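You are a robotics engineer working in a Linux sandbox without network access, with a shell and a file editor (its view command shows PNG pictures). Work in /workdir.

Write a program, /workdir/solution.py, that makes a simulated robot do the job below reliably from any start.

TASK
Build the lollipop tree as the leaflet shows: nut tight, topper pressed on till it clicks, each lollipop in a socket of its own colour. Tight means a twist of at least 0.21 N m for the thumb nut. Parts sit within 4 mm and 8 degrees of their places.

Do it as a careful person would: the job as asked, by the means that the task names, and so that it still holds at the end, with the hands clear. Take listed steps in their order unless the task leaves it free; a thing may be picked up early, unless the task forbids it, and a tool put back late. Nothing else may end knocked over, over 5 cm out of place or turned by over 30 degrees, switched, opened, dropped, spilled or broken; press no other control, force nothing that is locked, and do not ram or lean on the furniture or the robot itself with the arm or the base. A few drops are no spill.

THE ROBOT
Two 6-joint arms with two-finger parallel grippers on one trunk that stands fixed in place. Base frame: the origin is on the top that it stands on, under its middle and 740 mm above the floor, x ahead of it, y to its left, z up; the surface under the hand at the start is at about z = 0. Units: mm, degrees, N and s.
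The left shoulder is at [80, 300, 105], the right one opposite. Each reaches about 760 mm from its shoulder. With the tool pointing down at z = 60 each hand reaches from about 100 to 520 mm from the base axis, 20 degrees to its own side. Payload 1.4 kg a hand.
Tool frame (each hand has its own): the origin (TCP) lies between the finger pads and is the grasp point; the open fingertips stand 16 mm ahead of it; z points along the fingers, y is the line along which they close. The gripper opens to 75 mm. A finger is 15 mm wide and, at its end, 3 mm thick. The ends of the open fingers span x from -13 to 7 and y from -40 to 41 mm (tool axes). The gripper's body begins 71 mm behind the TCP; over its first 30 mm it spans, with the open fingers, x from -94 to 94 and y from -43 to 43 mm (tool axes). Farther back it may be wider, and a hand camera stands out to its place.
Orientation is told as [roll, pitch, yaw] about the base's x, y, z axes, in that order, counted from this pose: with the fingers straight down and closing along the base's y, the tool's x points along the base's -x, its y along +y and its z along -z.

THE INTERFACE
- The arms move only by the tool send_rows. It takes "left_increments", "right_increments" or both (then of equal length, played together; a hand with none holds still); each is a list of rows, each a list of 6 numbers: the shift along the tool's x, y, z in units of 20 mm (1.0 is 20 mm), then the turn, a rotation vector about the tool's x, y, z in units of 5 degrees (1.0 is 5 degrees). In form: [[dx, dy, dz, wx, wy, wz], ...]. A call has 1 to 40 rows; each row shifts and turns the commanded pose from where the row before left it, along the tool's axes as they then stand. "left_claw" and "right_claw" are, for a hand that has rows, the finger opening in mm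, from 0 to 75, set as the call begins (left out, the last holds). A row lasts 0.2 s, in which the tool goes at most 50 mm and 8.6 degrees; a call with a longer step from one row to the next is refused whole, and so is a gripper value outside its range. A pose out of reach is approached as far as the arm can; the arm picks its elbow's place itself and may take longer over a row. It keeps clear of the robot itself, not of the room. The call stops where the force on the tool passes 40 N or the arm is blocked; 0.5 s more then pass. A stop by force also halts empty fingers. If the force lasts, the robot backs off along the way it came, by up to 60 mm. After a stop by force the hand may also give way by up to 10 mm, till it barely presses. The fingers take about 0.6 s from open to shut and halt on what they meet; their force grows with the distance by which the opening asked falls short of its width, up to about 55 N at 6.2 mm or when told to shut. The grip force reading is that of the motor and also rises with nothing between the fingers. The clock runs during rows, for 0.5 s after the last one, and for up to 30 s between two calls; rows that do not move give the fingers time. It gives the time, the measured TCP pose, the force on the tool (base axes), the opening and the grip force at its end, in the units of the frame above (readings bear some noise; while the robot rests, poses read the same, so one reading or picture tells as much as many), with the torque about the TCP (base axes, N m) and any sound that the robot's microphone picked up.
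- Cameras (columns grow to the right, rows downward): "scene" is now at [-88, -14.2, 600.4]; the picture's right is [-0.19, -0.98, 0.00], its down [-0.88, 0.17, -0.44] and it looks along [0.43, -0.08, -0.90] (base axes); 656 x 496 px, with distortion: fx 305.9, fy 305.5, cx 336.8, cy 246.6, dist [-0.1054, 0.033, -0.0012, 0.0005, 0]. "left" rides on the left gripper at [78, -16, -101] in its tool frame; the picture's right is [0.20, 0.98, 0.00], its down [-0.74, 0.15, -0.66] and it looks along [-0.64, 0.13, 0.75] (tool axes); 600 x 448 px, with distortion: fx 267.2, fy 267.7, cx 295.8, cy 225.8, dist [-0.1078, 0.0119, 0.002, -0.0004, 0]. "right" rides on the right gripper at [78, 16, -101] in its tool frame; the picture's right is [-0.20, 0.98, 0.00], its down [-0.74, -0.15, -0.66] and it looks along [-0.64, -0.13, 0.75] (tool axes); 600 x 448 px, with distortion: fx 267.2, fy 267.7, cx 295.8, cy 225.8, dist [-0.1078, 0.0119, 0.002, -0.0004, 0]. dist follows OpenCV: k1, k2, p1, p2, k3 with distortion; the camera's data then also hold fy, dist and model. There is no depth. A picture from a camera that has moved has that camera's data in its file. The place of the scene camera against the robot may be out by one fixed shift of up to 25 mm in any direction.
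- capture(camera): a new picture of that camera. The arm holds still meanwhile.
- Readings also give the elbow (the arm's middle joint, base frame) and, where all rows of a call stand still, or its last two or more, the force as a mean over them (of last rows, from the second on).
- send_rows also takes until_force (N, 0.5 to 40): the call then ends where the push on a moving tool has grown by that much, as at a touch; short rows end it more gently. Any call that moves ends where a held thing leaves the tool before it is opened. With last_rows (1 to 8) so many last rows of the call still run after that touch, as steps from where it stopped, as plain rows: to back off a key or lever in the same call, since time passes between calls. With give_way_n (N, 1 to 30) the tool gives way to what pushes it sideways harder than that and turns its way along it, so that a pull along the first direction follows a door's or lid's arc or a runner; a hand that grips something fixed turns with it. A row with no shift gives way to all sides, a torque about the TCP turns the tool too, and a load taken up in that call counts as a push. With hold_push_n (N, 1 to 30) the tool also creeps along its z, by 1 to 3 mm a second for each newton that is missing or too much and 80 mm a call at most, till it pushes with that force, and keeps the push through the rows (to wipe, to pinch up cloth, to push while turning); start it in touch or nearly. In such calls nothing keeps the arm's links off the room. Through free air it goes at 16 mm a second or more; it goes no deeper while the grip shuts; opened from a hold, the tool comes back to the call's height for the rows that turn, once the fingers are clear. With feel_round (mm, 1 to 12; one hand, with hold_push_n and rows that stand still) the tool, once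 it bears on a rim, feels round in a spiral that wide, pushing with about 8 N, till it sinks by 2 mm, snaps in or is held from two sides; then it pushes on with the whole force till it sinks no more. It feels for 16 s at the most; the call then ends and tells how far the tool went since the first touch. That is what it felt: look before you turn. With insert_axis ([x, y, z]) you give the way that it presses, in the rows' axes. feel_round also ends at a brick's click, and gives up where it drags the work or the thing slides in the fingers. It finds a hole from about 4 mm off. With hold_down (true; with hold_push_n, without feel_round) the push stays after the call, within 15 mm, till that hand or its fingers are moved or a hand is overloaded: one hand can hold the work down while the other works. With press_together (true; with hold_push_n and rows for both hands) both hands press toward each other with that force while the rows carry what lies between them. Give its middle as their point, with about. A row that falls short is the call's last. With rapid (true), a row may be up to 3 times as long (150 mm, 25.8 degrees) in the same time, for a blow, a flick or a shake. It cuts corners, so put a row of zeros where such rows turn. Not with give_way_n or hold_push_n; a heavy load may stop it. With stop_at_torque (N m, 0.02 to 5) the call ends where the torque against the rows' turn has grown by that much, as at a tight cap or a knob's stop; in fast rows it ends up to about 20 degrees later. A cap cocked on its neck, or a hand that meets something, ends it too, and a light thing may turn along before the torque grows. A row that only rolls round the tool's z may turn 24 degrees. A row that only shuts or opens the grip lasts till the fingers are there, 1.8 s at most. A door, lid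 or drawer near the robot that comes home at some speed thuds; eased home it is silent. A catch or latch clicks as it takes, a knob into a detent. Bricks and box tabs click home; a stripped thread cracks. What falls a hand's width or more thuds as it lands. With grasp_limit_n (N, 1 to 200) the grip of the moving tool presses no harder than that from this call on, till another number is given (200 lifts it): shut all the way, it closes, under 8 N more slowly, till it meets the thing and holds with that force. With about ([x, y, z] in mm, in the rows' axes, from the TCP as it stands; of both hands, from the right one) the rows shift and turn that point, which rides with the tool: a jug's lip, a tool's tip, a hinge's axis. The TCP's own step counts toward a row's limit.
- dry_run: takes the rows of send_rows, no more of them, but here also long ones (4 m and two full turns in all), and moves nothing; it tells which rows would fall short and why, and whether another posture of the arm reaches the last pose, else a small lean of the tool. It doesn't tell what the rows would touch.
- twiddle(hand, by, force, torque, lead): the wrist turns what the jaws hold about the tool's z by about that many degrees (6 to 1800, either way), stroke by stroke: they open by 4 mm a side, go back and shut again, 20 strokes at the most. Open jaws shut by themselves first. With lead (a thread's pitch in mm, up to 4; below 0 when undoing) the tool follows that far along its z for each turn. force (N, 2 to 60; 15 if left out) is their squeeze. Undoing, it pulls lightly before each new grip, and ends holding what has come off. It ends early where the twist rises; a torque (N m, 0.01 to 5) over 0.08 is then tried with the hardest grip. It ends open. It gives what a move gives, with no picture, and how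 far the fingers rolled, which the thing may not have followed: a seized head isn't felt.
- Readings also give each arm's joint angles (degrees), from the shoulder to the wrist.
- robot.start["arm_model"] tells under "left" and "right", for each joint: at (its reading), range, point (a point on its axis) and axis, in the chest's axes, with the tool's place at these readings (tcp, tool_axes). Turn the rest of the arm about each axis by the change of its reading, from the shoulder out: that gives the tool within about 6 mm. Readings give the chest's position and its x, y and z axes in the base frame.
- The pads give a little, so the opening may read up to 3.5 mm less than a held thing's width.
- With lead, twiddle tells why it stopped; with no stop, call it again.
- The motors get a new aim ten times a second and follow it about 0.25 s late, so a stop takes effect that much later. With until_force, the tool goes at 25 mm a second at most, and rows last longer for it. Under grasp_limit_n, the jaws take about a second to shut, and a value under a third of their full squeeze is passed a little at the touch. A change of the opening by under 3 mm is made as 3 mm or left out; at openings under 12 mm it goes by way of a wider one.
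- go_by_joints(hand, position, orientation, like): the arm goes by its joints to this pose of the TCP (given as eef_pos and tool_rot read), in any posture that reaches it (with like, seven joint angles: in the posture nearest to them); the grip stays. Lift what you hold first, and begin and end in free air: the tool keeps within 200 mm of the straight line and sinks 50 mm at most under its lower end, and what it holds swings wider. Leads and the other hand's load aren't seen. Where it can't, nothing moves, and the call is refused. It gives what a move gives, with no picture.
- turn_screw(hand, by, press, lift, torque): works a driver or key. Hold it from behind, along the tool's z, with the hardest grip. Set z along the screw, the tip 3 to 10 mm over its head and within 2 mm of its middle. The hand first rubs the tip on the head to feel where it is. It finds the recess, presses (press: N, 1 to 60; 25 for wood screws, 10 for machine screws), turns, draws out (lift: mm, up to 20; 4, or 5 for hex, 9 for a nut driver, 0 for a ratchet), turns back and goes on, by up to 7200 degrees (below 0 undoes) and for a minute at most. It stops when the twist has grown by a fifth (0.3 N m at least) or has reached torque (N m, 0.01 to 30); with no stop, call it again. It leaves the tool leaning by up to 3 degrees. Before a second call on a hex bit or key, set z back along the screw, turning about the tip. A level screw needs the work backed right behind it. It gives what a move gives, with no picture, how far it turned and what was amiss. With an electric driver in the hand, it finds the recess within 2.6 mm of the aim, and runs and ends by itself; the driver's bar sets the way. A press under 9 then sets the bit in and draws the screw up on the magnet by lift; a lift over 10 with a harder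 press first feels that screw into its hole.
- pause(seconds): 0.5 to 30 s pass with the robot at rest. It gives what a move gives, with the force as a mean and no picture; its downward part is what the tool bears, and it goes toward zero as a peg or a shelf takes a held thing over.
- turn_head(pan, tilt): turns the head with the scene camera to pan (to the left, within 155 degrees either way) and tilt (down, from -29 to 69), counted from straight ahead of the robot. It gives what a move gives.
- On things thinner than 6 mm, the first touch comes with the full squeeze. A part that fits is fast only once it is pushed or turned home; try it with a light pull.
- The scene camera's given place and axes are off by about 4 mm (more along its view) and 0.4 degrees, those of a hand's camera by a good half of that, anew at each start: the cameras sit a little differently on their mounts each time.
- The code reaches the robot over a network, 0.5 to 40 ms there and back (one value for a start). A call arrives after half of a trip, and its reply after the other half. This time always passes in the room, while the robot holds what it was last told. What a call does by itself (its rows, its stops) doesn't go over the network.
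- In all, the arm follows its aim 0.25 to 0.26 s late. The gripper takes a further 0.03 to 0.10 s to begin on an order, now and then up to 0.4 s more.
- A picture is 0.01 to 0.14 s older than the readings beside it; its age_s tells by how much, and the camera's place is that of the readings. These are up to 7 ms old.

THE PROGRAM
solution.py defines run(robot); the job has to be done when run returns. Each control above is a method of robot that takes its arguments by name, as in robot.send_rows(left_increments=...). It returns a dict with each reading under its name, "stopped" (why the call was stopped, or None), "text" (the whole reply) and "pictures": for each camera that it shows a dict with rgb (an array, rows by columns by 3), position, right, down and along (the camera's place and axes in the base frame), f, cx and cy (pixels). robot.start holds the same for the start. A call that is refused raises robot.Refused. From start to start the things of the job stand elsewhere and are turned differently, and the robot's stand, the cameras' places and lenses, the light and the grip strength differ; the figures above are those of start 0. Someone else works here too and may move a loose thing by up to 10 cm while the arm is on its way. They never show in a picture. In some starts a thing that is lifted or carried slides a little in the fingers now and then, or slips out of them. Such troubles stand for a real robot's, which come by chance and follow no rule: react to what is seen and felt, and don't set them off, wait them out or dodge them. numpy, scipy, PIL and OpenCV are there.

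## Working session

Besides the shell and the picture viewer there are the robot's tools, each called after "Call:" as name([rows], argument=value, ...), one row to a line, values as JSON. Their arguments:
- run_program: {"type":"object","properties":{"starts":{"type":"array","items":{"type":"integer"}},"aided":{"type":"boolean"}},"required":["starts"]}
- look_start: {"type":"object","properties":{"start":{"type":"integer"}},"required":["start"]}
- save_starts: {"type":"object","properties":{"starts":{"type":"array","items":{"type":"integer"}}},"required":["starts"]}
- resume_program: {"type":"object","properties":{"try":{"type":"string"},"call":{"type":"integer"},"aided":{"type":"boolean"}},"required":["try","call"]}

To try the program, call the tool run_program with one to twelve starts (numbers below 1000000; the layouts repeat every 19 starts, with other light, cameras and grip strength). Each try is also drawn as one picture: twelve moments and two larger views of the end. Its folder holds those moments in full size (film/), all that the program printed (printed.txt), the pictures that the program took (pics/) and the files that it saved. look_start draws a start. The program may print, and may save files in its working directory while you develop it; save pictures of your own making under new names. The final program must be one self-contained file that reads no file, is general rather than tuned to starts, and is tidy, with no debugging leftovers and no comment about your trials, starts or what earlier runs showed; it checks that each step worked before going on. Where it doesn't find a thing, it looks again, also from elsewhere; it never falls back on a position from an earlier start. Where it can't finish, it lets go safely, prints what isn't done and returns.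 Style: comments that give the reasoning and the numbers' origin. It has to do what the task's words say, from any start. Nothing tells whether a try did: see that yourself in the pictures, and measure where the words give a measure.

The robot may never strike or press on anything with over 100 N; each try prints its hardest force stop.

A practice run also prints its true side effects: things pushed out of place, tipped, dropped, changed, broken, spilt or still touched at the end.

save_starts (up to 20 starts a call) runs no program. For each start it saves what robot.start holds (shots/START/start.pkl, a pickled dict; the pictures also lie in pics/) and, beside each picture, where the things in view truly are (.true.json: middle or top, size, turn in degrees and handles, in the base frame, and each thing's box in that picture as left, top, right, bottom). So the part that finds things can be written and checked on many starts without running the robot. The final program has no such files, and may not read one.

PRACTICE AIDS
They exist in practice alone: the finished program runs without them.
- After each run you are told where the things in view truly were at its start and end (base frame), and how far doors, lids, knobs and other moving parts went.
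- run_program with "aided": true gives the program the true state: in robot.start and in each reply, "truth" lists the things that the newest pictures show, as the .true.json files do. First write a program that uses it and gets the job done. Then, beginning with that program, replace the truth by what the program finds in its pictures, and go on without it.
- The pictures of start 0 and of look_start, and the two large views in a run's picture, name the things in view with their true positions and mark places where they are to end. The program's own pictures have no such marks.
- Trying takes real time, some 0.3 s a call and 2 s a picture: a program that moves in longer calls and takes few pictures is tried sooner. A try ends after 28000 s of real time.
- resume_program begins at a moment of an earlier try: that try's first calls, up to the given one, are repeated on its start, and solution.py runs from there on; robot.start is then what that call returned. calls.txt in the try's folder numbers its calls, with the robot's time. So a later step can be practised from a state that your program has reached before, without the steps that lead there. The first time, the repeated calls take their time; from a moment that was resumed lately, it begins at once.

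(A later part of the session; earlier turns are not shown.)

```bash
cd /workdir; cat src/70_workplace.py src/75_planning.py
```

```text
# ----------------------------------------------------------------------------------------------
# The workplace
# ----------------------------------------------------------------------------------------------

TABLE_HALF = np.array([417, 620])
PARKED = np.array([0, -25, 75, 65, 0, 0.0])  # folded back, with the hand half a metre up


def kit():
    """The loose parts that the leaflet lists."""
    colours = ("red", "yellow") * 4 + ("green", "purple", "orange") * 2
    return [tier("large tier"), tier("small tier"), sleeve("short sleeve"), sleeve("long sleeve"), nut(), topper(),
            *map(lollipop, colours)]


def slab(height):
    return Thing("slab", [block(np.eye(4), (4000, 4000, 2 * height))], np.eye(4))


class Workplace:
    """What is known of the table and of all that is on it."""

    def __init__(self, robot):
        self.arms = [Arm(robot, name) for name in ("left", "right")]
        self.head, self.rng = Head(robot, self.arms), np.random.default_rng(0)
        self.room, self.things = [], []  # what can't move; what lies loose
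        self.tree = []  # the base and the parts that are on it

    def known(self, without=()):
        return [thing for thing in self.room + self.things + self.tree if thing not in without]

    def space(self, arm, more=()):
        """An arm's room as things stand, with its load and the other arm."""
        others = [other.as_thing() for other in self.arms if other is not arm]
        return Space(arm, self.known() + list(more) + others, load=arm.load)

    def travel(self, arm, q):
        """Takes an arm to a posture, over the height of any lying thing that may have been moved."""
        if spare(q, 0.1) < -2:
            raise Trouble("a place is out of the arm's reach")
        arm.way_back = None
        ends = arm.balls(np.array([arm.q, q]), Space(arm, [], load=arm.load).hand)
        lowest = (ends[0][..., 2] - ends[1]).min()
        self.space(arm, [slab(min(35, lowest - 2))] if lowest > 5 else []).go(q)

    def park(self, but=None):
        """Folds the arms back. One that shuts the other in goes first."""
        for arm, other in self.arms, self.arms[::-1]:
            if arm is not but and np.abs(arm.q - PARKED).max() > 5:
                try:
                    self.travel(arm, PARKED)
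                except NoWay:
                    self.travel(other, PARKED)
                    self.travel(arm, PARKED)

    def on_table(self, points, margin=0):
        """Whether points lie on the table, and not under or behind the leaflet."""
        inside = (np.abs(carry(inverse(self.table), points)[..., :2]) < TABLE_HALF - margin).all(-1)
        for thing in self.things:
            if thing.kind == "leaflet":
                local = carry(inverse(thing.pose), points)
                inside &= (local[..., 0] < -8 - margin) | (np.abs(local[..., 1]) > thing.solids[0].half[1] + margin)
        return inside

    def find_furniture(self, views, margin):
        """The table with the walls at its far and left edges, the base and the leaflet."""
        self.things, self.tree = [], [find_large(base(), views, [], norm(GRID - 300 * X) < 400)]
        if not self.tree[0]:
            raise Trouble("the base isn't in sight")
        # The base stands near the table's middle; that tells this table from its neighbour.
        _, self.table = best_place(from_above(views, ["wood"], 0)[0], TABLE_HALF, yaws=range(-4, 5), rim=40,
                                   allowed=norm(GRID - self.tree[0].place) < 50)
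        walls = [block(shift((TABLE_HALF[0] + 500 - margin, 0, 0)), (1000, 4000, 4000)),
                 block(shift((0, TABLE_HALF[1] + 500 - margin, 0)), (4000, 1000, 4000)),
                 block(shift((0, -TABLE_HALF[1] - 650 + margin, 0)), (4000, 1000, 700))]  # the next table's things
        self.room = trunk([arm.foot for arm in self.arms], 12) + [Thing("wall", [wall], self.table) for wall in walls]
        found = find_large(leaflet(), views, self.room, self.on_table(GRID) & (GRID[..., 0] > self.tree[0].place[0] + 80))
        if not found:
            raise Trouble("the leaflet isn't in sight")
        self.things.append(found)

    def missing(self):
        """The parts of the kit whose place isn't known."""
        parts = kit()
        for thing in self.things + self.tree + [arm.load for arm in self.arms if arm.load]:
            parts = [part for part in parts if part is not next((p for p in parts if p.name == thing.name), None)]
        return parts

    def find_parts(self, views, allowed=True):
        """Adds those of the missing things that these views show."""
        allowed = allowed & self.on_table(GRID)
        racks = [thing for thing in map(rack, (192, 144)) if all(thing.name != other.name for other in self.things)]
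        for thing in [part for part in self.missing() if "tier" in part.kind]:
            found = find_large(thing, views, self.known(), allowed)
            self.things += [turn_by_hole(found, nearest_views(views, found.place, 4))] if found else []
        # Either rack may pass for the other, so the better match goes first.
        for thing in sorted(racks, key=lambda thing: -spot_large(thing, views, self.known(), allowed)[0]):
            found = find_large(thing, views, self.known(), allowed)
            self.things += [found] if found else []
        small = [part for part in self.missing() if "tier" not in part.kind]
        for _, thing in find_small(small, views, self.known(), allowed) if small else []:
            if any(part.name == thing.name for part in self.missing()):
                self.things.append(thing)

    def overview(self, arm, most, more):
        """Hand camera views of an arm's side of the table, from postures that differ in every joint."""
        views, cells = [snap(arm)], GRID[::10, ::10] + 10 * Z
        cells = cells[self.on_table(cells) & (cells[..., 0] > 0)]
        q = self.rng.uniform([-110, -30, 40, 30, -45, -110], [110, 60, 130, 82, 45, 110], (12000, 6))
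        cameras = arm.tool(q) @ views[0].mount
        good = np.flatnonzero((spare(q) > 5) & (cameras[:, 2, 2] < -0.65) & (cameras[:, 2, 3] < 400))
        good = good[self.space(arm, more).gap(q[good]) > 15][:700]
        q, cameras = q[good], cameras[good]
        local = carry(inverse(cameras), cells)
        # A cell counts where it is in the picture, near enough and seen from more than 36 degrees up.
        shown = (sample(views[0].free, views[0].lens.pixels(local), False) * np.clip((650 - norm(local)) / 250, 0, 1)
                 * (norm(local) < 1.7 * cameras[:, 2, 3:]))
        own_side, count, chosen = 1 / (1 + np.exp(-arm.side * cells[:, 1] / 80)), np.zeros(len(cells)), []
        while len(chosen) < min(most, len(q)):
            gain = shown @ (own_side * (0.6**count + 0.02)) + 1e-6
            if chosen:
                gain *= np.minimum(1, norm((q[:, None] - q[chosen]) / [75, 45, 45, 38, 45, 105]).min(1))
            chosen.append(gain.argmax())
            count += shown[chosen[-1]]
        while chosen:
            k = chosen.pop(np.argmin(norm(q[chosen] - arm.q)))
            try:
                self.space(arm, more).go(q[k])
                views.append(snap(arm))
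            except Trouble:
                continue
        self.space(arm, more).go(PARKED)
        return views

    def viewpoints(self, arm, points, distances, elevations, more=()):
        """Postures in which an arm's camera has all these points in its picture, with the camera's place at each."""
        n, view = 50000, arm.last_view
        up = np.radians(self.rng.uniform(*elevations, n))[:, None]
        ahead = heading(self.rng.uniform(0, 360, n)) * np.cos(up) - Z * np.sin(up)
        eyes = np.mean(points, 0) - ahead * self.rng.uniform(*distances, (n, 1))
        cameras = frame(eyes, ahead + self.rng.normal(size=(n, 3)) * 0.3, self.rng.normal(size=(n, 3)))
        q = arm.joints(cameras @ inverse(view.mount))
        free = cv2.erode(unhidden(view.lens, view.mount, arm.opening, 3), np.ones((41, 41)), borderValue=0)
        good = (spare(q) > 4) & sample(free, view.lens.pixels(carry(inverse(cameras), points)), False).all(1)
        q, eyes = q[good][:500], eyes[good][:500]
        clear = self.space(arm, [slab(35), *more]).gap(q) > 14
        return q[clear], eyes[clear]

    def look_at(self, point, n, distances=(150, 220), elevations=(35, 85), arms=None):
        """Up to n close views of a point from each arm that can get them, from different sides."""
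        views, tried = [], []
        for arm in arms or self.arms:
            self.park(but=arm)
            q, eyes = self.viewpoints(arm, [point], distances, elevations)
            for _ in range(min(n, len(q))):
                apart = np.min([angle(eyes - point, eye - point) for eye in tried] + [np.full(len(q), 50)], 0)
                best = (apart - norm((q - arm.q) * LEVERS) / 60).argmax()
                tried.append(eyes[best])
                try:
                    self.travel(arm, q[best])
                    views.append(snap(arm))
                except Trouble:
                    continue
        return views

    def survey(self):
        """Looks over the table, calibrates the arms and cameras by what they see, and finds all things."""
        self.head.mount = np.zeros(6)
        for arm in self.arms:  # straight up and back from where they wait, which is clear of everything
            arm.forget()
            arm.sweep([arm.q - [0, 25, 0, 0, 0, 0], np.r_[arm.q[0], PARKED[1:]]])
        views = [self.head.look(pan) for pan in (40, -40, 0)]
        # The head's camera may be out by 25 mm. Till the things are known, the arms keep above a
        # lollipop that stands in its rack, and wide of the post and the leaflet.
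        self.find_furniture(views, 25)
        unknown = [slab(100), Thing("post", [rod(0 * Z, 160 * Z, 50)], self.tree[0].pose),
                   Thing("leaflet", [block(turn(1, 22) @ shift((80, 0, 160)), (210, 490, 330))], self.things[0].pose)]
        for arm in self.arms:
            views += self.overview(arm, 12, unknown)
        self.calibration = Calibration(self.arms, self.head, views)
        self.calibration.by_spots()
        for reaches in ((8, 5, 3, 2), (3, 1.5)):
            self.find_furniture(views, 5)
            self.find_parts(views)
            miss = self.calibration.by_things([t for t in self.tree + self.things if t.kind not in ("leaflet", "rack")], reaches)
        if miss > 1:
            raise Trouble("the cameras' pictures don't agree with one another")

    def gone(self, thing, views):
        """Whether these views have a clear sight of a thing's place, and it isn't there."""
        views = [view for view in nearest_views(views, middle_of(thing), 4) if view.scale(thing.place) > 0.45]
        fit = refit(thing, views, self.known([thing]), (4, 2))
        return fit.count.sum() >= 25 and max(belief(thing, fit), fit.quality * ("tier" not in thing.kind)) < 0.2

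    def update(self, views):
        """Takes things that have gone off the map, and enters those that the views show."""
        if views:
            gone = [thing for thing in self.things if thing.kind != "leaflet" and self.gone(thing, views)]
            self.things = [thing for thing in self.things if thing not in gone]
            self.find_parts(views, np.any([view.sees(GRID) for view in views], 0))
            # No search goes after a rack, so the arms keep clear of its old place till they know a new one.
            self.things += [t for t in gone if t.kind == "rack" and all(t.name != other.name for other in self.things)]

    def search(self, near=None):
        """Looks for the missing things: round a point, then on the tree, then over the whole table."""
        if near is not None:
            views = []
            for arm in sorted(self.arms, key=lambda arm: norm(arm.foot - near)):
                views += self.look_at(near, 3, (240, 330), (50, 85), [arm]) if len(views) < 3 else []
            self.update(views)
        if self.missing() and len(self.tree) > 2:  # it may have fallen onto a tier
            self.update(self.look_at(self.tree[0].place + 90 * Z, 3, (220, 290), (30, 70)))
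        if self.missing():
            self.park()
            views = [self.head.look(pan) for pan in (40, -40, 0)]
            for arm in self.arms:
                views += self.overview(arm, 7, [slab(100)])
            self.update(views)


# ----------------------------------------------------------------------------------------------
# Choosing how to hold a thing
# ----------------------------------------------------------------------------------------------

TURNS = turn(2, np.arange(0, 360, 10.0))
FLIP = turn(0, 180)
LEAST_GAP = 1.5  # the hand's balls are that much too large in places
HOVER = 62  # from this height a thing is looked at, and to this it is lifted: it clears a rack's hole
LIFTS = np.array([0, 18, 40, HOVER])
TILTS = (-30, -20, -12, 12, 20, 26, 32)  # upright, the hand's body would be over the hole, in the post's way
BODY, STICK = 0, -1  # the solids by which a thing may be taken


def hold(thing, slant):
    """A thing's pose in the tool frame, with its axis slanting by this angle from the fingers to the camera."""
    if thing.kind in STALKED:  # a lollipop's head lies 13 mm over the table, and the tips stay 3.5 mm over it
        return shift((-2.5, 0, 6 if thing.kind == "lollipop" else 3)) @ turn(1, slant)
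    # The tips reach 13 mm down a sleeve, and to 2.5 mm over the table or the tier's disc.
    floor = max(HEIGHTS[thing.kind] - 13, 6 if "tier" in thing.kind else 2.5)
    tilt = np.radians(180 - slant)
    return shift((-1, 0, 10)) @ turn(1, slant) @ shift(-(floor + 5.5 * np.cos(tilt) + 4 * abs(np.sin(tilt))) * Z)


def holds(thing):
    """The holds in which a thing can be fitted, and what each costs (as mm of gap).

    A stick has to point to the camera's side, to be seen, and the nearer it lies to the fingers'
    line, the less of its tip's place is lost when the ball turns in the pads. The steepest holds
    on a ring serve for one that has fallen over.
    """
    if thing.kind in STALKED:
        slants = np.array([48, 53, 58, 64, 71])
        return np.array([hold(thing, slant) for slant in slants]), np.abs(slants - 54) / 6
    tilts = np.array(TILTS + (-52, -42, 42, 52) * (thing.kind in RINGS))
    return np.array([hold(thing, 180 - tilt) for tilt in tilts]), np.abs(tilts) / 12 + 5 * (np.abs(tilts) > 40)


def stances(thing):
    """The thing's pose, with a round one's x turned downward; a ring also end for end."""
    if "tier" in thing.kind:
        return thing.pose[None]
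    pose = frame(thing.place, thing.axis, X if abs(thing.axis[2]) > 0.9 else -Z)
    return np.array([pose, end_for_end(thing.at(pose))] if thing.kind in RINGS else [pose])


def end_for_end(thing):
    return thing.pose @ shift(HEIGHTS[thing.kind] * Z) @ FLIP


def handles(thing):
    return (BODY, STICK) if thing.kind == "lollipop" else (BODY,)


def racked(thing):
    return thing.kind == "lollipop" and thing.axis[2] < -0.85


def approaches(grasps, out):
    """For any array of grasp poses, the poses by which the hand comes to each and leaves it."""
    return shift(LIFTS[:, None] * out[..., None, :]) @ grasps[..., None, :, :]


def rest_of(thing, part):
    """What the fingers have to miss on the thing that they take by this part."""
    solids = thing.solids[:STICK] if part == STICK else thing.solids[1 if thing.kind in STALKED else 2:]
    return [Thing("rest", solids, thing.pose)] if solids else []


def fitting_grasps(thing, poses):
    """For any array of a thing's poses, the tool's in each hold and at each turn about its axis."""
    return poses[..., None, None, :, :] @ TURNS @ inverse(holds(thing)[0])[:, None]


def any_grasps(thing, part):
    """All the ways to take a thing that will do for laying it down elsewhere."""
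    pose = stances(thing)[0]
    if part == STICK:  # the tips reach 4 mm past it
        held = np.array([shift((-1, 0, 11.5)) @ turn(1, slant) @ shift(-along * Z)
                         for slant in (-130, -110, -90, -70, -50, 50, 70, 90, 110, 130) for along in (33, 44, 55, 66)])
        return (pose @ TURNS @ inverse(held)[:, None]).reshape(-1, 4, 4)
    grasps = [fitting_grasps(thing, pose)]
    if racked(thing):
        grasps.append(pose @ TURNS @ inverse(np.array([hold(thing, slant) for slant in (-70, -50, -25, 0, 25)]))[:, None])
    elif thing.kind in STALKED:  # a ball is the same from all sides; a finger that leans sideways can't reach as deep
        held = np.array([shift((0, 0, 3.5 * (roll != 0))) @ hold(thing, 180 - tilt) @ turn(0, roll)
                         for tilt in range(-60, 46, 15) for roll in (-24, -12, 0, 12, 24)])
        grasps.append(shift(thing.place) @ turn(2, bearing(thing.axis)) @ TURNS @ inverse(held)[:, None])
    return np.concatenate(grasps).reshape(-1, 4, 4)


def askew(thing, grasps, part):
    """What grasps cost whose pads don't bear squarely on the band round a lying ball."""
    if thing.kind not in STALKED or racked(thing):
        return 0
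    return 20 * np.abs(grasps[..., 2, 1]) + 6 * np.abs(grasps[..., :3, 1] @ thing.axis) + 7 * (part == STICK)


class Goal:
    """Where a thing belongs: its pose on a part of the tree, and from what height over that it begins.

    A part on the post may be let go a little early, to slide the rest, where the post's top would
    meet the hand. mark is the solid on the same part by which a stalk's end is lined up.
    """

    def __init__(self, thing, parent, pose, start, slides=(0,), mark=None):
        self.thing, self.parent, self.pose, self.start, self.slides, self.mark = thing, parent, pose, start, slides, mark

    @property
    def seat(self):
        return self.parent.pose @ self.pose

    @property
    def out(self):
        return self.seat[:3, 2] * (-1 if self.thing.kind in STALKED else 1)

    def at(self, height):
        return shift(np.asarray(height, float)[..., None] * self.out) @ self.seat

    def height_of(self, thing):
        return (thing.place - self.seat[:3, 3]) @ self.out

    def rate(self, space, held, turns=TURNS):
        """For each hold and each turn about the thing's axis, a score (-99 if it won't do) and the slide."""
        scores, slides = np.full((len(held), len(turns)), -99.0), np.zeros((len(held), len(turns)))
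        for slide in self.slides:
            heights = np.linspace(slide, self.start + 8, 2 + int((self.start + 8 - slide) / 22))
            gaps = space.way_gap(self.at(heights) @ (turns @ inverse(held)[:, None])[:, :, None], scores < 0)
            score = np.where(gaps > LEAST_GAP, np.minimum(gaps, 12) + (40 - slide) / 5, -99)
            slides[score > scores], scores = slide, np.maximum(score, scores)
        return scores, slides
```

```bash
cd /workdir; cat src/80_handling.py src/90_job.py
```

```text
# ----------------------------------------------------------------------------------------------
# Taking things and putting them down
# ----------------------------------------------------------------------------------------------

class Handling(Workplace):
    """The workplace, with the means to move what lies loose on it."""

    def __init__(self, robot):
        super().__init__(robot)
        self.play = 12  # the fingers open at least this much wider than the thing
        self.failed = []  # grasps that came to nothing
        self.searched = None  # the place round which things were last looked for

    def clearances(self, arm, thing, grasps, part, play, wanted=True):
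        """For any array of grasps, the least gap round the hand and the way by which it lifts the thing.

        That way is straight up, or else back along the fingers; from a rack it is along the stick.
        """
        others, balls = self.known([thing]), load_balls(thing)
        space, obstacles = Space(arm, others + rest_of(thing, part), width_of(thing, part) + play), Obstacles(others)
        touching = min(0, obstacles.gap(balls[None, :, :3], balls[:, 3])[0]) - 1.5
        gaps, outs = np.full(grasps.shape[:-2], -99.0), np.zeros(grasps.shape[:-2] + (3,))
        for out in [-thing.axis] if racked(thing) else [Z, -grasps[..., :3, 2]]:
            out = np.broadcast_to(out, outs.shape)
            gap = space.way_gap(approaches(grasps, out), wanted & (gaps < 3) & (out[..., 2] > 0.3))
            for lift in LIFTS[1:]:
                good = gap > 0
                gap[good] -= 99 * (obstacles.gap(balls[:, :3] + lift * out[good][:, None], balls[:, 3]) < touching)
            outs[gap > gaps], gaps = out[gap > gaps], np.maximum(gap, gaps)
        return gaps, outs

    def grasp_scores(self, arm, thing, grasps, part, wanted=True):
        """A score for each grasp: by how clear the hand is, and how unlike it is to those that failed."""
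        gaps, outs = self.clearances(arm, thing, grasps, part, self.play, wanted)
        scores = np.where(gaps > LEAST_GAP, 2 * np.minimum(gaps, 6), -99) - askew(thing, grasps, part) - 2 * (outs[..., 2] < 1)
        for failed in self.failed:
            alike = np.exp(2 * (np.sum(grasps[..., :3, :3] * failed[:3, :3], (-1, -2)) - 3))  # 1/e at 40 degrees
            scores -= 12 * alike * (norm(grasps[..., :3, 3] - failed[:3, 3]) < 25)
        return scores

    def fitting_scores(self, goal, more=()):
        """For each arm, how well the goal is reached in each hold and turn of the grasp."""
        held, costs = holds(goal.thing)
        rated = []
        for arm in self.arms:
            scores = goal.rate(Space(arm, self.known() + list(more), width_of(goal.thing) + 10), held)[0]
            if "tier" in goal.thing.kind:  # its hole fits the post in two ways
                scores = np.maximum(scores, np.roll(scores, len(TURNS) // 2, 1))
            else:  # any turn will do; the fewer are clear, the less the hold may differ from the one meant
                scarce = np.array([0, 30, 12, 4, 1, 0])[np.minimum((scores > 0).sum(1), 5)]
                scores = (scores.max(1) - scarce)[:, None] + np.zeros(len(TURNS))
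            rated.append(scores - costs[:, None])
        return rated

    def best_grasp(self, things, rated):
        """Arm, thing and pose of the best grasp from which one of the things can be fitted; or None."""
        best, plan = -40, None
        for thing, (arm, fitting) in product(things, zip(self.arms, rated)):
            grasps = fitting_grasps(thing, stances(thing))
            scores = self.grasp_scores(arm, thing, grasps, BODY, fitting > -40) + fitting
            if scores.max() > best:
                best, plan = scores.max(), (arm, thing, grasps[np.unravel_index(scores.argmax(), scores.shape)])
        return plan

    def free_spots(self, thing, rated, n=1500):
        """Poses in which a thing could lie clear of all others, and what each is worth as its next place."""
        places = self.rng.uniform([70, -520, 0], [520, 520, 0], (n, 3))
        poses = shift(places) @ turn(2, self.rng.uniform(0, 360, n)) @ laid_flat(thing.at(turn(1, 90 * (thing.kind in STALKED))))
        balls = load_balls(thing.at(np.eye(4)))
        middles = carry(poses, balls[:, :3])
        room = Obstacles(self.known([thing])).gap(middles, balls[:, 3])
        poses = poses[(room > 18) & self.on_table(middles, 50).all(1)][:250]
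        # A place where no arm can take it for fitting is worth the more, the nearer it is to both.
        worth = -20 - np.max([norm(poses[:, :3, 3] - arm.foot) for arm in self.arms], 0) / 10
        turns = slice(18, 19) if thing.kind in STALKED else slice(0, None, 3)  # a lying stick is taken from above
        if rated is None:  # it will wait there while the tree grows
            worth -= np.maximum(0, 220 - norm(poses[:, :3, 3] - self.tree[0].place)) / 2
        for arm, fitting in zip(self.arms, rated or []):
            space = Space(arm, self.known([thing]), width_of(thing) + 24)
            gaps = space.way_gap(approaches(fitting_grasps(thing, poses)[:, :, turns], Z), fitting[:, turns] > -40)
            # Two holds that will do leave some room for it to roll.
            scores = np.sort(np.where(gaps > 4, 2 * np.minimum(gaps, 6) + fitting[:, turns], -99).reshape(len(poses), -1))
            worth = np.maximum(worth, (2 * scores[:, -1] + np.maximum(scores[:, -2], 0)) / 3)
        cramped = np.max([np.maximum(0, 200 - norm(poses[:, :3, 3] - t.place)) for t in self.room if t.kind == "trunk"], 0)
        return poses, worth - cramped / 12 - norm(poses[:, :3, 3] - thing.place) / 100

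    def laying_plan(self, arm, thing, width, held, spots):
        """For each way that a thing is held (tool poses in its frame) and each spot, the tool's pose and a score."""
        space = Space(arm, self.known([thing]), width + 10)
        if thing.kind in STALKED:  # it may lie on any side: the one that keeps the hand off the table and upright
            rolls = turn(2, np.arange(0, 360, 3.0))
            tools = spots[0] @ rolls[:, None] @ held
            lowest = (carry(tools, space.hand[:, :3])[..., 2] - space.hand[:, 3]).min(-1)
            held = rolls[(np.minimum(lowest, 3) - 10 * tools[..., 2, 2]).argmax(0)] @ held
        poses = spots @ held[:, None]
        gaps = space.way_gap(approaches(poses, Z))
        return poses, np.where(gaps > 0, 2 * np.minimum(gaps, 6), -999)

    def best_shift(self, thing, rated):
        """Score, arm and grasp for laying a thing where it is better taken, with the spots and their worth."""
        spots, worth = self.free_spots(thing, rated)
        best, plan = -300, None
        for arm, part in product(self.arms if len(spots) else [], handles(thing)):
            grasps = any_grasps(thing, part)
            scores = self.grasp_scores(arm, thing, grasps, part)
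            good = np.argsort(-scores - self.rng.uniform(0, 3, len(scores)))[:16]
            good = good[scores[good] > -40]
            near = np.argsort(-np.where(norm(spots[:, :3, 3] - arm.foot) < 480, worth, -999))[:50]
            if len(good):
                laying = self.laying_plan(arm, thing, width_of(thing, part), inverse(thing.pose) @ grasps[good], spots[near])[1]
                total = scores[good] + (laying + worth[near]).max(1)
                if total.max() > best:
                    best, plan = total.max(), ((arm, thing, grasps[good[total.argmax()]], part), spots, worth)
        return best, plan

    def reach(self, arm, pose):
        """Takes a hand to the pose from which it goes straight into a tight place, and comes back to."""
        self.park(but=arm)
        self.travel(arm, arm.joints(pose))
        arm.way_back = pose, arm.width + 10 if arm.load else arm.opening

    def finds_as_known(self, thing, view):
        """Places a thing anew by a close view. If it or a neighbour has gone, it looks for them instead."""
        fit = refit(thing, [view], self.known([thing]), (6, 3, 1.2))
        sure, pose = belief(thing, fit), fit.pose
        if thing.kind in STALKED and sure < 0.6 and not rests(thing):
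            sure, pose = surest([(sure, pose), fit_stalk(thing, [view], self.known([thing]))])
        log("seen", thing.name, sure, pose[:3, 3] - thing.place)
        # A neighbour that has gone from its place may now lie under the fingers.
        fresh = self.searched is not None and norm(self.searched - thing.place) < 5
        neighbours = [t for t in self.things if t is not thing and t.kind not in ("leaflet", "rack") and norm(t.place - thing.place) < 220]
        lost = [t for t in neighbours if not fresh and self.gone(t, [view])] + [thing] * int(sure < 0.4)
        self.searched = thing.place if lost else None
        if lost:
            log("lost", [t.name for t in lost])
            self.things = [t for t in self.things if t not in lost]
            self.search(lost[-1].place * [1, 1, 0])
        else:
            thing.pose = pose
        return not lost

    def pick(self, arm, thing, grasp, part=BODY):
        """Takes a thing and lifts it; tells whether it did."""
        width, before = width_of(thing, part), thing.pose
        rooms = [(play, *self.clearances(arm, thing, grasp[None], part, play)) for play in (26, 20, self.play)]
        play, _, (out,) = max(rooms, key=lambda room: min(room[0] / 2, room[1][0] + 4))
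        if abs(arm.opening - width - play) > 1:
            arm.claw(width + play)
        self.failed.append(grasp)
        self.reach(arm, shift(HOVER * out) @ grasp)
        if not self.finds_as_known(thing, snap(arm)):
            return False
        after = thing.pose if "tier" in thing.kind else frame(thing.place, thing.axis, before[:3, 0])
        grasp = after @ inverse(before) @ grasp
        if norm(grasp[:3, 3] - self.failed[-1][:3, 3]) > 3 and self.clearances(arm, thing, grasp[None], part, play)[0][0] < 0:
            return False
        arm.way_back = shift(HOVER * out) @ grasp, arm.opening
        there = not arm.line(shift(7 * out) @ grasp) and arm.settle(grasp, (0, 0, 8))
        if there:
            arm.claw(0)
        log("shut", there, part, out, arm.opening, step_of(inverse(grasp) @ arm.pose), arm.force)
        self.things.remove(thing)
        if not there or not max(1, width - 4.5) < arm.opening < width + 3:
            arm.back_out()
            self.search(thing.place * [1, 1, 0])
            return False
        load = thing.at(inverse(arm.pose) @ thing.pose)
        if part == BODY:  # the fingers have drawn it to their middle
            load.pose = shift(-middle_of(load) * Y) @ load.pose
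        if thing.kind in RINGS and load.axis[2] > 0:
            load.pose = end_for_end(load)
        arm.load, arm.width = load, width
        self.failed.pop()
        arm.back_out()
        return True

    def measure_load(self, arm, views):
        """Finds how the held thing sits in the fingers; tells how sure that is."""
        held, others = arm.held, self.things + self.tree
        if held.kind in STALKED:
            sure, pose = fit_stalk(held, views, others + [arm.as_seen()], arm.pose[:3, 1])
        else:
            if held.kind == "nut":  # over the white tier its wall mirrors that, and only its face looks like brass
                held.solids = [rod((HEIGHTS["nut"] - 0.6) * Z, HEIGHTS["nut"] * Z, width_of(held) / 2, "brass")]
            fit = Fit(held, views, (2, 1, 2, 2, 4, 3), (4, 2, 1), others, arm.pose)
            sure, pose = belief(held, fit), fit.pose
        log("held", sure, (inverse(arm.pose) @ pose - arm.load.pose)[:3, 3], step_of(inverse(arm.pose) @ pose @ inverse(arm.load.pose))[3:], arm.opening)
        if sure > 0.3:
            arm.load.pose = inverse(arm.pose) @ pose
        return sure

    def lay_down(self, arm, spots, worth):
        """Lays the held thing at the best of the spots; from a little higher if the fingers would meet the table."""
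        thing = arm.held
        for drop in (0.5, 6, 15) if len(spots) else ():
            poses, scores = self.laying_plan(arm, thing, arm.width, inverse(arm.load.pose)[None], shift(drop * Z) @ spots)
            if scores.max() > 0:
                break
        else:
            raise Trouble(f"there is no room to lay the {thing.name} down")
        pose = poses[0, (scores[0] + worth).argmax()]
        self.reach(arm, shift(HOVER * Z) @ pose)
        arm.line(shift(7 * Z) @ pose, 8)
        arm.settle(pose, middle_of(arm.load), 1.0)
        thing.pose, arm.load = laid_flat(arm.held), None
        self.things.append(thing)
        arm.back_out()
        log("laid", self.things[-1].place, drop)

    def shift_aside(self, things, rated):
        """Lays one of the things where it is better taken; tells whether there was a grasp for that.

        If need be, it makes do with less room round the fingers and less distance from the robot itself.
        """
        usual = self.room, self.play
        tight = trunk([arm.foot for arm in self.arms], 2) + [t for t in self.room if t.kind != "trunk"], 7
        for self.room, self.play in usual, tight:
            try:
                _, plan = max([self.best_shift(thing, rated) for thing in things] + [(-999, None)], key=lambda plan: plan[0])
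                taken = plan and self.pick(*plan[0])
            finally:
                self.room, self.play = usual
            if taken:
                self.lay_down(plan[0][0], *plan[1:])
            if plan:
                return True
        return False

    def walled_in(self):
        """The lollipops, and the topper, that no hand could take once the tree is up."""
        crown = Thing("crown", [rod(40 * Z, 145 * Z, 108), rod(145 * Z, 215 * Z, 80)], self.tree[0].pose)
        near = [thing for thing in self.things if thing.kind in STALKED and norm(thing.place - crown.place) < 260]
        self.room.append(crown)
        walled = [thing for thing in near if all(self.grasp_scores(arm, thing, any_grasps(thing, part), part).max() < -20
                                                 for arm, part in product(self.arms, handles(thing)))]
        self.room.remove(crown)
        return walled

    def fetch(self, goal):
        """Gets the goal's part into a hand, held so that it can be fitted; gives that arm."""
        rated = self.fitting_scores(goal)
        if max(scores.max() for scores in rated) < -40:
            raise Trouble(f"no hand can reach the place of the {goal.thing.name}")
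        for _ in range(8):
            things = [thing for thing in self.things if thing.name == goal.thing.name]
            plan = self.best_grasp(things, rated)
            if not things:
                self.search()
                if not any(thing.name == goal.thing.name for thing in self.things):
                    break
            elif plan:
                if self.pick(*plan):
                    return plan[0]
            elif not self.shift_aside(things, rated):
                neighbours = [t for t in self.things if t not in things and t.kind not in ("rack", "leaflet")
                              and any(norm(t.place - thing.place) < 130 for thing in things)]
                if not self.shift_aside(neighbours, None):
                    break
        raise Trouble(f"the {goal.thing.name} couldn't be found or taken")


# ----------------------------------------------------------------------------------------------
# The job
# ----------------------------------------------------------------------------------------------

class Job(Builder):
    """The steps in the leaflet's order, each checked, and tried again where it failed."""

    TRIES = 5

    def __init__(self, robot):
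        super().__init__(robot)
        self.undone = ["the sleeves and tiers", "the nut", "the topper", "the lower lollipops", "the upper lollipops"]

    def free_hands(self):
        """Backs both hands out and lays down what they hold."""
        for arm in self.arms:
            arm.back_out()
        for arm in self.arms:
            if arm.load:
                self.lay_down(arm, *self.free_spots(arm.held, None))

    def recover(self):
        """Gets back to empty hands, and to knowing where the tree and the loose parts are."""
        near = min((arm.pose[:3, 3] for arm in self.arms), key=lambda place: place[2]) * [1, 1, 0]
        self.free_hands()
        self.measure_tree()
        if self.missing():
            self.search(near)

    def attempt(self, step, *arguments):
        failed = False
        for _ in range(self.TRIES):
            try:
                if failed:
                    self.recover()
                return step(*arguments)
            except (Trouble, ValueError) as trouble:  # the second is a fit that had nothing to go by
                print(f"Trying again: {trouble}.")
                log("TROUBLE", trouble, [(f.name, f.lineno) for f in _tb.extract_tb(trouble.__traceback__)][1:])
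                failed, reason = True, str(trouble)
        raise Trouble(reason)

    def confirm(self, goal, views):
        """Whether a part sits in its seat; where these views don't show that, it looks from elsewhere."""
        return views and self.sits(goal, views) or self.sits(goal, self.look_at(goal.seat[:3, 3], 2, (170, 240), (20, 60)))

    def fit(self, goal):
        """Gets a part into its seat, and sees that it is there."""
        views = (self.plant if goal.thing.kind in STALKED else self.slip_on)(goal)
        # The short sleeve is red on red and can't be seen; the height of the tier on it tells.
        if goal.thing.kind != "short sleeve" and self.confirm(goal, views) is False:
            self.tree.pop()
            raise Trouble(f"the {goal.thing.name} isn't in its seat")
        ck(self, goal.thing.kind.replace(" ", ""))

    def make_room(self):
        """Lays aside what would be out of reach later."""
        for _ in range(8):
            if not self.shift_aside(self.walled_in(), None):
                break

    def stack(self):
        """The sleeves and the tiers."""
        self.attempt(self.make_room)
        self.attempt(self.measure_post)
        z = HEIGHTS["base"]
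        for thing in sleeve("short sleeve"), tier("large tier"), sleeve("long sleeve"), tier("small tier"):
            self.attempt(self.fit, Goal(thing, self.tree[0], shift(z * Z), STUD_TOP + 5 - z, (0, 12, 25, 40)))
            z += HEIGHTS[thing.kind]

    def fasten(self):
        """The nut."""
        self.attempt(self.fit, Goal(nut(), self.tree[0], shift(THREAD_TOP * Z), STUD_TOP + 4 - THREAD_TOP, (0, 12)))
        self.attempt(self.screw, Goal(nut(), self.tree[0], shift(STACK_TOP * Z), STUD_TOP + 8 - STACK_TOP))
        self.attempt(self.measure_tree)
        ck(self, "tight")

    def crown(self):
        """The topper. Its place is given on the upper tier, which the cameras can see, and lined up by the nut."""
        upper, thing = self.tiers[1], topper()
        hub = HEIGHTS[upper.kind]
        pose = shift(Z * (hub + STUD_TOP - STACK_TOP - TOPPER_DEPTH + length_of(thing))) @ FLIP
        mark = rod(Z * hub, Z * (hub + HEIGHTS["nut"]), width_of(nut()) / 2, "brass")
        goal = Goal(thing, upper, pose, TOPPER_DEPTH + 4, mark=mark)

        def set_and_press():
            if self.tree[-1].kind == "topper" and self.confirm(goal, []) is False:  # a failed press took it off
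                self.tree.pop()
            if self.tree[-1].kind != "topper":
                self.fit(goal)
            self.press_topper()

        self.attempt(set_and_press)
        self.attempt(self.measure_tree)
        ck(self, "pressed")

    def empty_sockets(self, goals):
        """Those of the goals whose seats are empty when the tree is looked at from round about."""
        self.measure_tree()
        views = self.look_at(self.tiers[1].place, 3, (200, 260), (30, 65))
        empty = [goal for goal in goals if self.sits(goal, views) is False and self.confirm(goal, []) is False]
        self.tree = [thing for thing in self.tree if all(norm(thing.place - goal.seat[:3, 3]) > 10 for goal in empty)]
        return empty

    def fill(self, tier):
        """A tier's lollipops; gives the goals that are left. One that fails doesn't hold up the others."""
        goals = left = self.socket_goals(tier)
        for _ in range(2):
            for goal in left:
                try:
                    self.attempt(self.fit, goal)
                except Trouble as trouble:
                    print(f"Leaving it for now: {trouble}.")
                    self.attempt(self.recover)
            left = self.attempt(self.empty_sockets, goals)
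            if not left:
                break
        return left

    def build(self):
        for tries_left in (2, 1, 0):
            try:
                self.survey()
                break
            except Trouble:
                if not tries_left:
                    raise
        if self.missing():
            self.search()
        ck(self, "survey")
        for step in self.stack, self.fasten, self.crown:
            step()
            self.undone.pop(0)
        for thing in self.tiers:
            left = self.fill(thing)
            self.undone.pop(0)
            self.undone += [f"a {goal.thing.name} in the {thing.name}" for goal in left]

    def finish(self):
        """Lets go of everything and takes the hands clear, as far as that can be done."""
        for step in self.free_hands, self.park:
            try:
                step()
            except Trouble as trouble:
                print(f"While clearing the hands: {trouble}.")
        print("Not done: " + "; ".join(self.undone) if self.undone else "The tree is built.")


def main(robot):
    job = Job(robot)
    try:
        job.build()
    except Trouble as trouble:
        print(f"Giving up: {trouble}.")
    finally:
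        job.finish()
```

```bash
cd /workdir; cat src/85_building.py
```

```text
# ----------------------------------------------------------------------------------------------
# Looking at the tree
# ----------------------------------------------------------------------------------------------

class Watching(Handling):
    """The workplace, with the means to measure the tree and what is held over it."""

    @property
    def tiers(self):
        return [thing for thing in self.tree if "tier" in thing.kind]

    def hands(self):
        """The arms and their loads, as things that hide others."""
        return [arm.as_seen() for arm in self.arms] + [arm.held for arm in self.arms if arm.load]

    def move_tree(self, motion):
        for thing in self.tree:
            thing.pose = motion @ thing.pose

    def measure_post(self):
        """Finds the post's place and turn from straight above, where its chamfer shows grey on red."""
        thing = self.tree[0]
        views = self.look_at(thing.place + CHAMFER * Z, 2, (120, 160), (82, 90))
        if not views:
            raise Trouble("no arm can look down the post")
        yaws, scores = np.arange(0, 180, 3.0), 0
        spots = [(a * x, b * y, CHAMFER + 1) for x, y in ((6.5, 0), (6.5, 3), (0, 7), (3, 7)) for a in (-1, 1) for b in (-1, 1)]
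        for view in views:
            red = likeness(tint(view.colours(carry(shift(thing.place) @ turn(2, yaws), spots))), "red")
            scores = scores + red[:, 8:].sum(1) - red[:, :8].sum(1)
        rough = shift(thing.place) @ turn(2, yaws[ndimage.gaussian_filter1d(scores, 3, mode="wrap").argmax()])
        fits = [Fit(Thing("chamfer", thing.solids[3:], rough), [view], (2, 2, 0.1, 0.1, 0.1, 10), (2.5, 1.2, 0.8)) for view in views]
        steps = [step_of(inverse(rough) @ fit.pose) for fit in fits if fit.quality > 0.5]
        if not steps:
            raise Trouble("the post's turn can't be made out")
        self.move_tree(rough @ pose_of(np.median(steps, 0) * [1, 1, 0, 0, 0, 1]) @ inverse(thing.pose))
        log("post", thing.place, bearing(thing.pose[:3, 0]), np.array(steps)[:, 5])

    def measure_tree(self):
        """Finds anew how the tree stands: its base is loose, and the tiers have some play on the post."""
        guide = (self.tiers or self.tree)[0]
        views = self.look_at(guide.place + 45 * Z, 2, (180, 250), (40, 70))
        fit = refit(guide, views, self.known([guide]))
        found = guide.at(fit.pose)
        if belief(guide, fit) < 0.4:
            self.park()
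            views.append(self.head.look(bearing(guide.place)))
            found = find_large(guide, views, self.known(self.tree), norm((GRID - guide.place)[..., :2]) < 130)
        if not found:
            raise Trouble("the tree isn't in sight")
        log("tree", belief(guide, fit), step_of(inverse(guide.pose) @ found.pose))
        self.move_tree(laid_flat(found) @ inverse(laid_flat(guide)))
        for thing in self.tiers:
            fit = Fit(thing, views, (2, 2, 1, 0.5, 0.5, 3), (4, 2, 1.2), self.known([thing]))
            log("tier", belief(thing, fit), step_of(inverse(thing.pose) @ fit.pose))
            if belief(thing, fit) > 0.3:
                thing.pose = fit.pose
        if not self.tiers:
            self.measure_post()

    def watch(self, arm, goal):
        """Puts the free hand's camera where it sees the held stalk from the side; gives that arm, or None."""
        other, end = self.arms[arm is self.arms[0]], end_of(arm.held)
        seated = arm.as_thing(arm.joints(goal.seat @ inverse(arm.load.pose)))
        q, eyes = self.viewpoints(other, [arm.held.place, end - 40 * goal.out], (130, 280), (5, 70), [seated, arm.held])
        blocking = Obstacles(self.things + self.tree + [arm.as_seen()])
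        shown = sum(~blocking.hide(eyes, end + goal.out * up) * worth for up, worth in ((-6, 0.4), (12, 0.4), (32, 0.2)))
        # The holding hand's own camera can't tell how the stalk swings about the line of the grip.
        scores = shown * np.abs(unit(eyes - end) @ arm.pose[:3, 1]) * np.sqrt(150 / norm(eyes - end))
        for k in np.argsort(-scores)[:3]:
            try:
                if scores[k] > 0.15:
                    self.travel(other, q[k])
                    log("watch", len(q), scores[k], eyes[k] - end)
                    return other
            except Trouble:
                continue
        log("watch", len(q), "none")
        return None

    def views_of(self, goal, arms):
        """New views by these arms (None: the head), each shifted till the goal's mark is where it shows it.

        What is measured in them is then free of the cameras' own errors, which reach a millimetre or two.
        """
        views = [snap(arm) if arm else self.head.look(bearing(goal.parent.place)) for arm in arms]
        tier, mark, beliefs = goal.parent, Thing("mark", [goal.mark], goal.parent.pose), []
        others = [thing for thing in self.tree if thing is not tier] + self.hands()
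        for view in views:
            whole = Fit(tier, [view], (2, 2, 1, 0.3, 0.3, 1), (4, 2), others)
            close = Fit(mark.at(whole.pose), [view], (1, 1, 1, 0.1, 0.1, 0.1), (2, 1), others + [tier])
            off, ray = middle_of(mark.at(close.pose)) - middle_of(mark), unit(middle_of(mark) - view.eye)
            beliefs.append(max(belief(tier, whole), belief(mark, close) - 0.3))
            log(" view", belief(tier, whole), close.quality, off - ray * (off @ ray))
            if beliefs[-1] > 0.25:
                view.pose = shift(ray * (off @ ray) - off) @ view.pose
        if max(beliefs) < 0.25:
            raise Trouble("the tree isn't where it was")
        return views

    def sits(self, goal, views):
        """Whether the views show a part in its seat; None if they don't show the seat."""
        thing = goal.thing.at(goal.seat)
        if thing.kind in STALKED:  # its ball can't stay there unless the stalk is home
            thing = Thing("ball", thing.solids[:1], thing.pose)
        others = [other for other in self.tree if other.name != goal.thing.name or norm(other.place - thing.place) > 10]
        fit = Fit(thing, views, (3, 3, 3, 1, 1, 3), (5, 2.5, 1.2), others + self.hands())
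        log("sits", goal.thing.name, fit.count.sum(), belief(thing, fit), step_of(inverse(goal.seat) @ fit.pose))
        if fit.count.sum() < 20:
            return None
        return bool(belief(thing, fit) > 0.3 and -7 < goal.height_of(thing.at(fit.pose)) < 4)


# ----------------------------------------------------------------------------------------------
# Building the tree
# ----------------------------------------------------------------------------------------------

TIGHT = 0.36  # N m beyond the free nut's drag: well over the 0.21 asked, and half of what turns the base


class Builder(Watching):
    """The leaflet's steps."""

    def bring(self, arm, goal):
        """Holds the part over its place, turned about its axis as suits the hold; gives the slide."""
        turns = turn(2, np.arange(0, 360, 180 if "tier" in goal.thing.kind else 5))
        space = Space(arm, self.known(), width_of(goal.thing) + 10)
        scores, slides = (a[0] for a in goal.rate(space, arm.load.pose[None], turns))
        if scores.max() < 0:
            raise Trouble(f"the {goal.thing.name} sits badly in the fingers")
        if goal.mark:  # the hand's camera should see the stalk and its place
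            eyes = (goal.at(goal.start) @ turns @ inverse(arm.load.pose) @ arm.last_view.mount)[:, :3, 3]
            end = end_of(arm.load.at(goal.at(goal.start)))
            scores = scores + sum(2.5 * ~Obstacles(self.tree).hide(eyes, end + up * goal.out) for up in (0, 25))
        # Good turns to either side leave room to twist; chance makes a second try differ from the first.
        best = (scores + 0.1 * ndimage.gaussian_filter1d(np.maximum(scores, 0), 4, mode="wrap")
                + self.rng.uniform(0, 0.5, len(turns))).argmax()
        goal.pose = goal.pose @ turns[best]
        log("bring", goal.thing.name, arm.name, scores[best], slides[best], angle(arm.load.axis, Z))
        self.reach(arm, goal.at(goal.start + 8) @ inverse(arm.load.pose))
        return slides[best]

    def line_up(self, arm, goal):
        """Puts the held part's end just over its place; tells whether the hold, as now known, allows that."""
        space = Space(arm, self.known(), width_of(goal.thing) + 6)
        if goal.rate(space, arm.load.pose[None], TURNS[:1])[0].max() < 0:
            return False
        arm.settle(goal.at(goal.start) @ inverse(arm.load.pose), end_of(arm.load), 0.4)
        arm.way_back = goal.at(goal.start + 8) @ inverse(arm.load.pose), width_of(goal.thing) + 10
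        return True

    def lower(self, arm, goal, height, twist):
        """Lowers the held part to this height over its seat, and tells whether it got there.

        Where it catches, the arm's softness leaves it bearing with a few newtons. It is then twisted
        and circled: turning takes away the friction that keeps it from centring.
        """
        phase = np.linspace(0, 360, 17)
        for radius in (0, 1.5, 3, 4.5):
            aside = shift(radius * heading(phase) * np.minimum(1, np.minimum(phase, 360 - phase) / 60)[:, None])
            poses = goal.at(height) @ aside @ turn(2, twist * np.sin(np.radians(phase))) @ inverse(arm.load.pose)
            if arm.follow(poses) if radius else arm.line(poses[0], 5):
                return False
            log("lower", height, radius, step_of(inverse(goal.at(height)) @ arm.held.pose), arm.force)
            if goal.height_of(arm.held) < height + 3.5:
                return True
        return False

    def leave(self, arm, goal):
        """Lets the part go in its seat and lifts the hand off it."""
        arm.load = None
        self.tree.append(goal.thing.at(goal.seat))
        arm.back_out()

    def slip_on(self, goal):
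        """Puts a sleeve, a tier or the nut onto the post."""
        arm = self.fetch(goal)
        twist = 6 if "tier" in goal.thing.kind else 20  # a tier has only the play of its hole on the post
        for _ in range(3):
            slide = self.bring(arm, goal)
            views = [snap(arm), self.head.look(bearing(goal.parent.place))]
            self.measure_load(arm, views[:1])
            guide = (self.tiers or self.tree)[0]
            fit = refit(guide, views, self.known([guide]) + self.hands(), (4, 2))
            log("guide", fit.count.sum(), belief(guide, fit), (fit.pose - guide.pose)[:3, 3])
            if fit.count.sum() > 30 and (belief(guide, fit) < 0.2 or norm((fit.pose - guide.pose)[:2, 3]) > 5):
                raise Trouble("the tree isn't where it was")
            # It goes 9 mm past each edge that it can catch on: the stud's tip, then the post's chamfer.
            heights = sorted({max(slide, z - goal.seat[2, 3]) for z in (STUD_TOP - 9, CHAMFER - 9, 0)}, reverse=True)
            if self.line_up(arm, goal) and all(self.lower(arm, goal, height, twist) for height in heights):
                self.leave(arm, goal)
                return [snap(arm)]
            arm.back_out()
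        raise Trouble(f"the {goal.thing.name} doesn't go onto the post")

    def plant(self, goal):
        """Puts a lollipop into its socket, or the topper onto the stud."""
        arm = self.fetch(goal)
        self.measure_load(arm, [snap(arm)])
        for _ in range(3):
            self.bring(arm, goal)
            watchers = arm, self.watch(arm, goal)

            def miss():
                """How far the stalk is off its place's middle, at the height of its end or of the mouth."""
                if self.measure_load(arm, self.views_of(goal, watchers)) < 0.3:
                    return np.inf
                off = norm(carry(inverse(goal.seat), [end_of(arm.held)])[0, :2])
                log(" off", carry(inverse(goal.seat), [end_of(arm.held)])[0, :2], goal.height_of(arm.held))
                dump(self, "over", arm, goal, watchers)
                return off

            ready = miss() < 30 and self.line_up(arm, goal)
            for _ in range(2):
                if not ready or miss() < 0.8:
                    break
                ready = self.line_up(arm, goal)
            stages = [(goal.start - 12, 0), (-1, 0)] if goal.thing.kind == "lollipop" else [(0, 15)]
            # A stick beside its socket would be 8 mm off.
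            if ready and all(self.lower(arm, goal, *stage) for stage in stages) and miss() < 4 and goal.height_of(arm.held) < 7:
                self.leave(arm, goal)
                return self.views_of(goal, watchers)
            arm.back_out()
        raise Trouble(f"the {goal.thing.name} doesn't go into its place")

    def screw_plan(self, goal):
        """The arm, the nut's pose in its hand, and the first and last turn of the longest clear stroke."""
        plans, held = [], np.array([hold(goal.thing, 180 - tilt) for tilt in TILTS])
        ways = goal.at([0, 8, goal.start]) @ (TURNS @ inverse(held)[:, None])[:, :, None]
        for arm in self.arms:
            gaps = Space(arm, self.known([self.tree[-1]]), width_of(goal.thing) + 10).way_gap(ways)
            q = arm.joints(ways[:, :, 0])
            for k, first in product(range(len(held)), range(len(TURNS))):
                n = 0
                while n < 17 and gaps[k, first - n] > 4 and np.abs(q[k, first - n] - q[k, first]).max() <= 15 * n:
                    n += 1
                plans.append((n, arm, held[k], 10.0 * first, 10.0 * (first - n + 1)))
        n, *plan = max(plans, key=lambda plan: plan[0])
        log("screw", n, plan[0].name, angle(plan[1][:3, 2], Z))
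        if n < 4:
            raise Trouble("no hand has room to turn the nut")
        return plan

    def tighten(self, arm, grip, first, last, drag):
        """One stroke in small steps, with the twist read at rest after each; tells whether the nut is tight.

        The twist grows by 0.025 N m a degree once the nut bears. Where it stays high without growing,
        the base or the fingers are slipping, and more turning would gain nothing.
        """
        a, twist, high = first, 0, 0
        while a > last and twist < TIGHT and high < 5:
            a = max(last, a - (12 if twist < 0.1 and a < first else 4))
            arm.follow([grip(a)] * 3)
            twist = arm.torque[2] - drag
            high = high + 1 if twist > 0.26 else 0
            log("  twist", a, twist, arm.opening)
        return twist >= TIGHT or high == 5

    def screw(self, goal):
        """Runs the nut down its thread, stroke by stroke, and tightens it."""
        thing = self.tree[-1]
        arm, held, first, last = self.screw_plan(goal)
        opening, drags = width_of(thing) + 10, [0.05]

        def grip(a):
            return goal.at(goal.height_of(thing)) @ turn(2, a) @ inverse(held)

        arm.claw(opening)
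        self.reach(arm, goal.at(goal.start) @ turn(2, first) @ inverse(held))
        arm.line(grip(first))
        for _ in range(int(3 * 360 * (THREAD_TOP - goal.seat[2, 3]) / PITCH / (first - last))):  # thrice what it takes
            arm.settle(grip(first), held[:3, 3], 0.8)
            fit = Fit(thing, [snap(arm)], (1, 1, 2, 0.2, 0.2, 1), (3, 2, 1))
            if fit.quality > 0.4:
                thing.pose = goal.at(goal.height_of(thing.at(fit.pose)))
            arm.claw(0)
            log("stroke", fit.quality, goal.height_of(thing), arm.opening, np.median(drags))
            if abs(arm.opening - width_of(thing)) > 4:
                raise Trouble("the fingers missed the nut")
            tight = False
            if goal.height_of(thing) > 2.5:
                arm.follow([grip(a) for a in np.linspace(first, last, int((first - last) / 7) + 2)] + [grip(last)] * 2)
                drags.append(arm.torque[2])
            else:
                tight = self.tighten(arm, grip, first, last, np.median(drags))
            arm.line(arm.pose)
            arm.claw(opening)
            here = first - (first + 20 - bearing((inverse(goal.seat) @ arm.pose @ held)[:3, 0])) % 360 + 20
            arm.follow([grip(a) for a in np.linspace(here, first, int(abs(first - here) / 7) + 2)])
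            if tight:
                arm.back_out()
                thing.pose = goal.seat
                return
            thing.pose = goal.at(max(0, goal.height_of(thing) - PITCH * (first - last) / 360))
        raise Trouble("the nut doesn't come tight")

    def press_plan(self, thing):
        """The arm and the grasp on the topper's ball in which pressing it down bends the wrist least."""
        held = np.array([hold(thing, slant) for slant in range(-30, 51, 5)])
        grasps, plans = (thing.pose @ TURNS @ inverse(held)[:, None]).reshape(-1, 4, 4), []
        for arm in self.arms:
            space = Space(arm, self.known([thing]), width_of(thing) + self.play)
            gaps, q = space.way_gap(shift([-8 * Z, 0 * Z, 40 * Z]) @ grasps[:, None]), arm.joints(grasps)
            lead = arm.lead(q, -30 * Z, thing.place)
            costs = np.where((gaps > 4) & (spare(q + lead) > 0), norm(lead * LEVERS), np.inf)
            plans.append((costs.min(), arm, grasps[costs.argmin()]))
        cost, arm, grasp = min(plans, key=lambda plan: plan[0])
        if np.isinf(cost):
            raise Trouble("no hand can press on the topper")
        return arm, grasp

    def press_topper(self):
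        """Takes the topper from above and presses it down, harder by steps, till it clicks."""
        thing = self.tree[-1]
        arm, grasp = self.press_plan(thing)
        middle = carry(inverse(grasp), [thing.place])[0]
        arm.claw(width_of(thing) + self.play)
        self.reach(arm, shift(40 * Z) @ grasp)
        arm.line(grasp)
        arm.settle(grasp, middle)
        arm.claw(0)
        if abs(arm.opening - width_of(thing)) > 4:
            raise Trouble("the fingers missed the topper")
        rest, height, fast = arm.aim, arm.pose[2, 3], False
        for force in range(9, 37, 3):  # push fits take up to 30 N, and the robot stops at 40
            stopped = arm.press(rest, -force * Z, middle)
            log("press", force, stopped, arm.force, arm.pose[2, 3] - height, arm.reply.get("heard"))
            if stopped:
                raise Trouble("the arm gave up pressing the topper")
            if fast:  # this step more has seated it fully
                break
            fast = "heard" in arm.reply["text"]
        if not fast:  # it may have clicked before; if so, a light pull won't lift it
            arm.press(rest, 3 * Z, middle)
            fast = arm.pose[2, 3] < height + 2
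        arm.press(rest, 0 * Z, middle)
        arm.back_out()
        if not fast:
            raise Trouble("the topper didn't click")

    def socket_goals(self, tier):
        """The goals of a tier's lollipops, in an order in which none is walled in by the others."""
        goals, order = [], []
        for socket in tier.solids[2:]:
            thing = lollipop(socket.colour)
            pose = socket.pose @ shift(Z * (SOCKET_LENGTH / 2 - SOCKET_DEPTH + length_of(thing))) @ FLIP
            goals.append(Goal(thing, tier, pose, SOCKET_DEPTH + 4, mark=socket))
        while goals:  # the one that is easiest to reach with all the others in place comes last
            ease = [np.maximum(self.fitting_scores(goal, [g.thing.at(g.seat) for g in goals if g is not goal]), 0).sum()
                    for goal in goals]
            order.insert(0, goals.pop(np.argmax(ease)))
        return order
```

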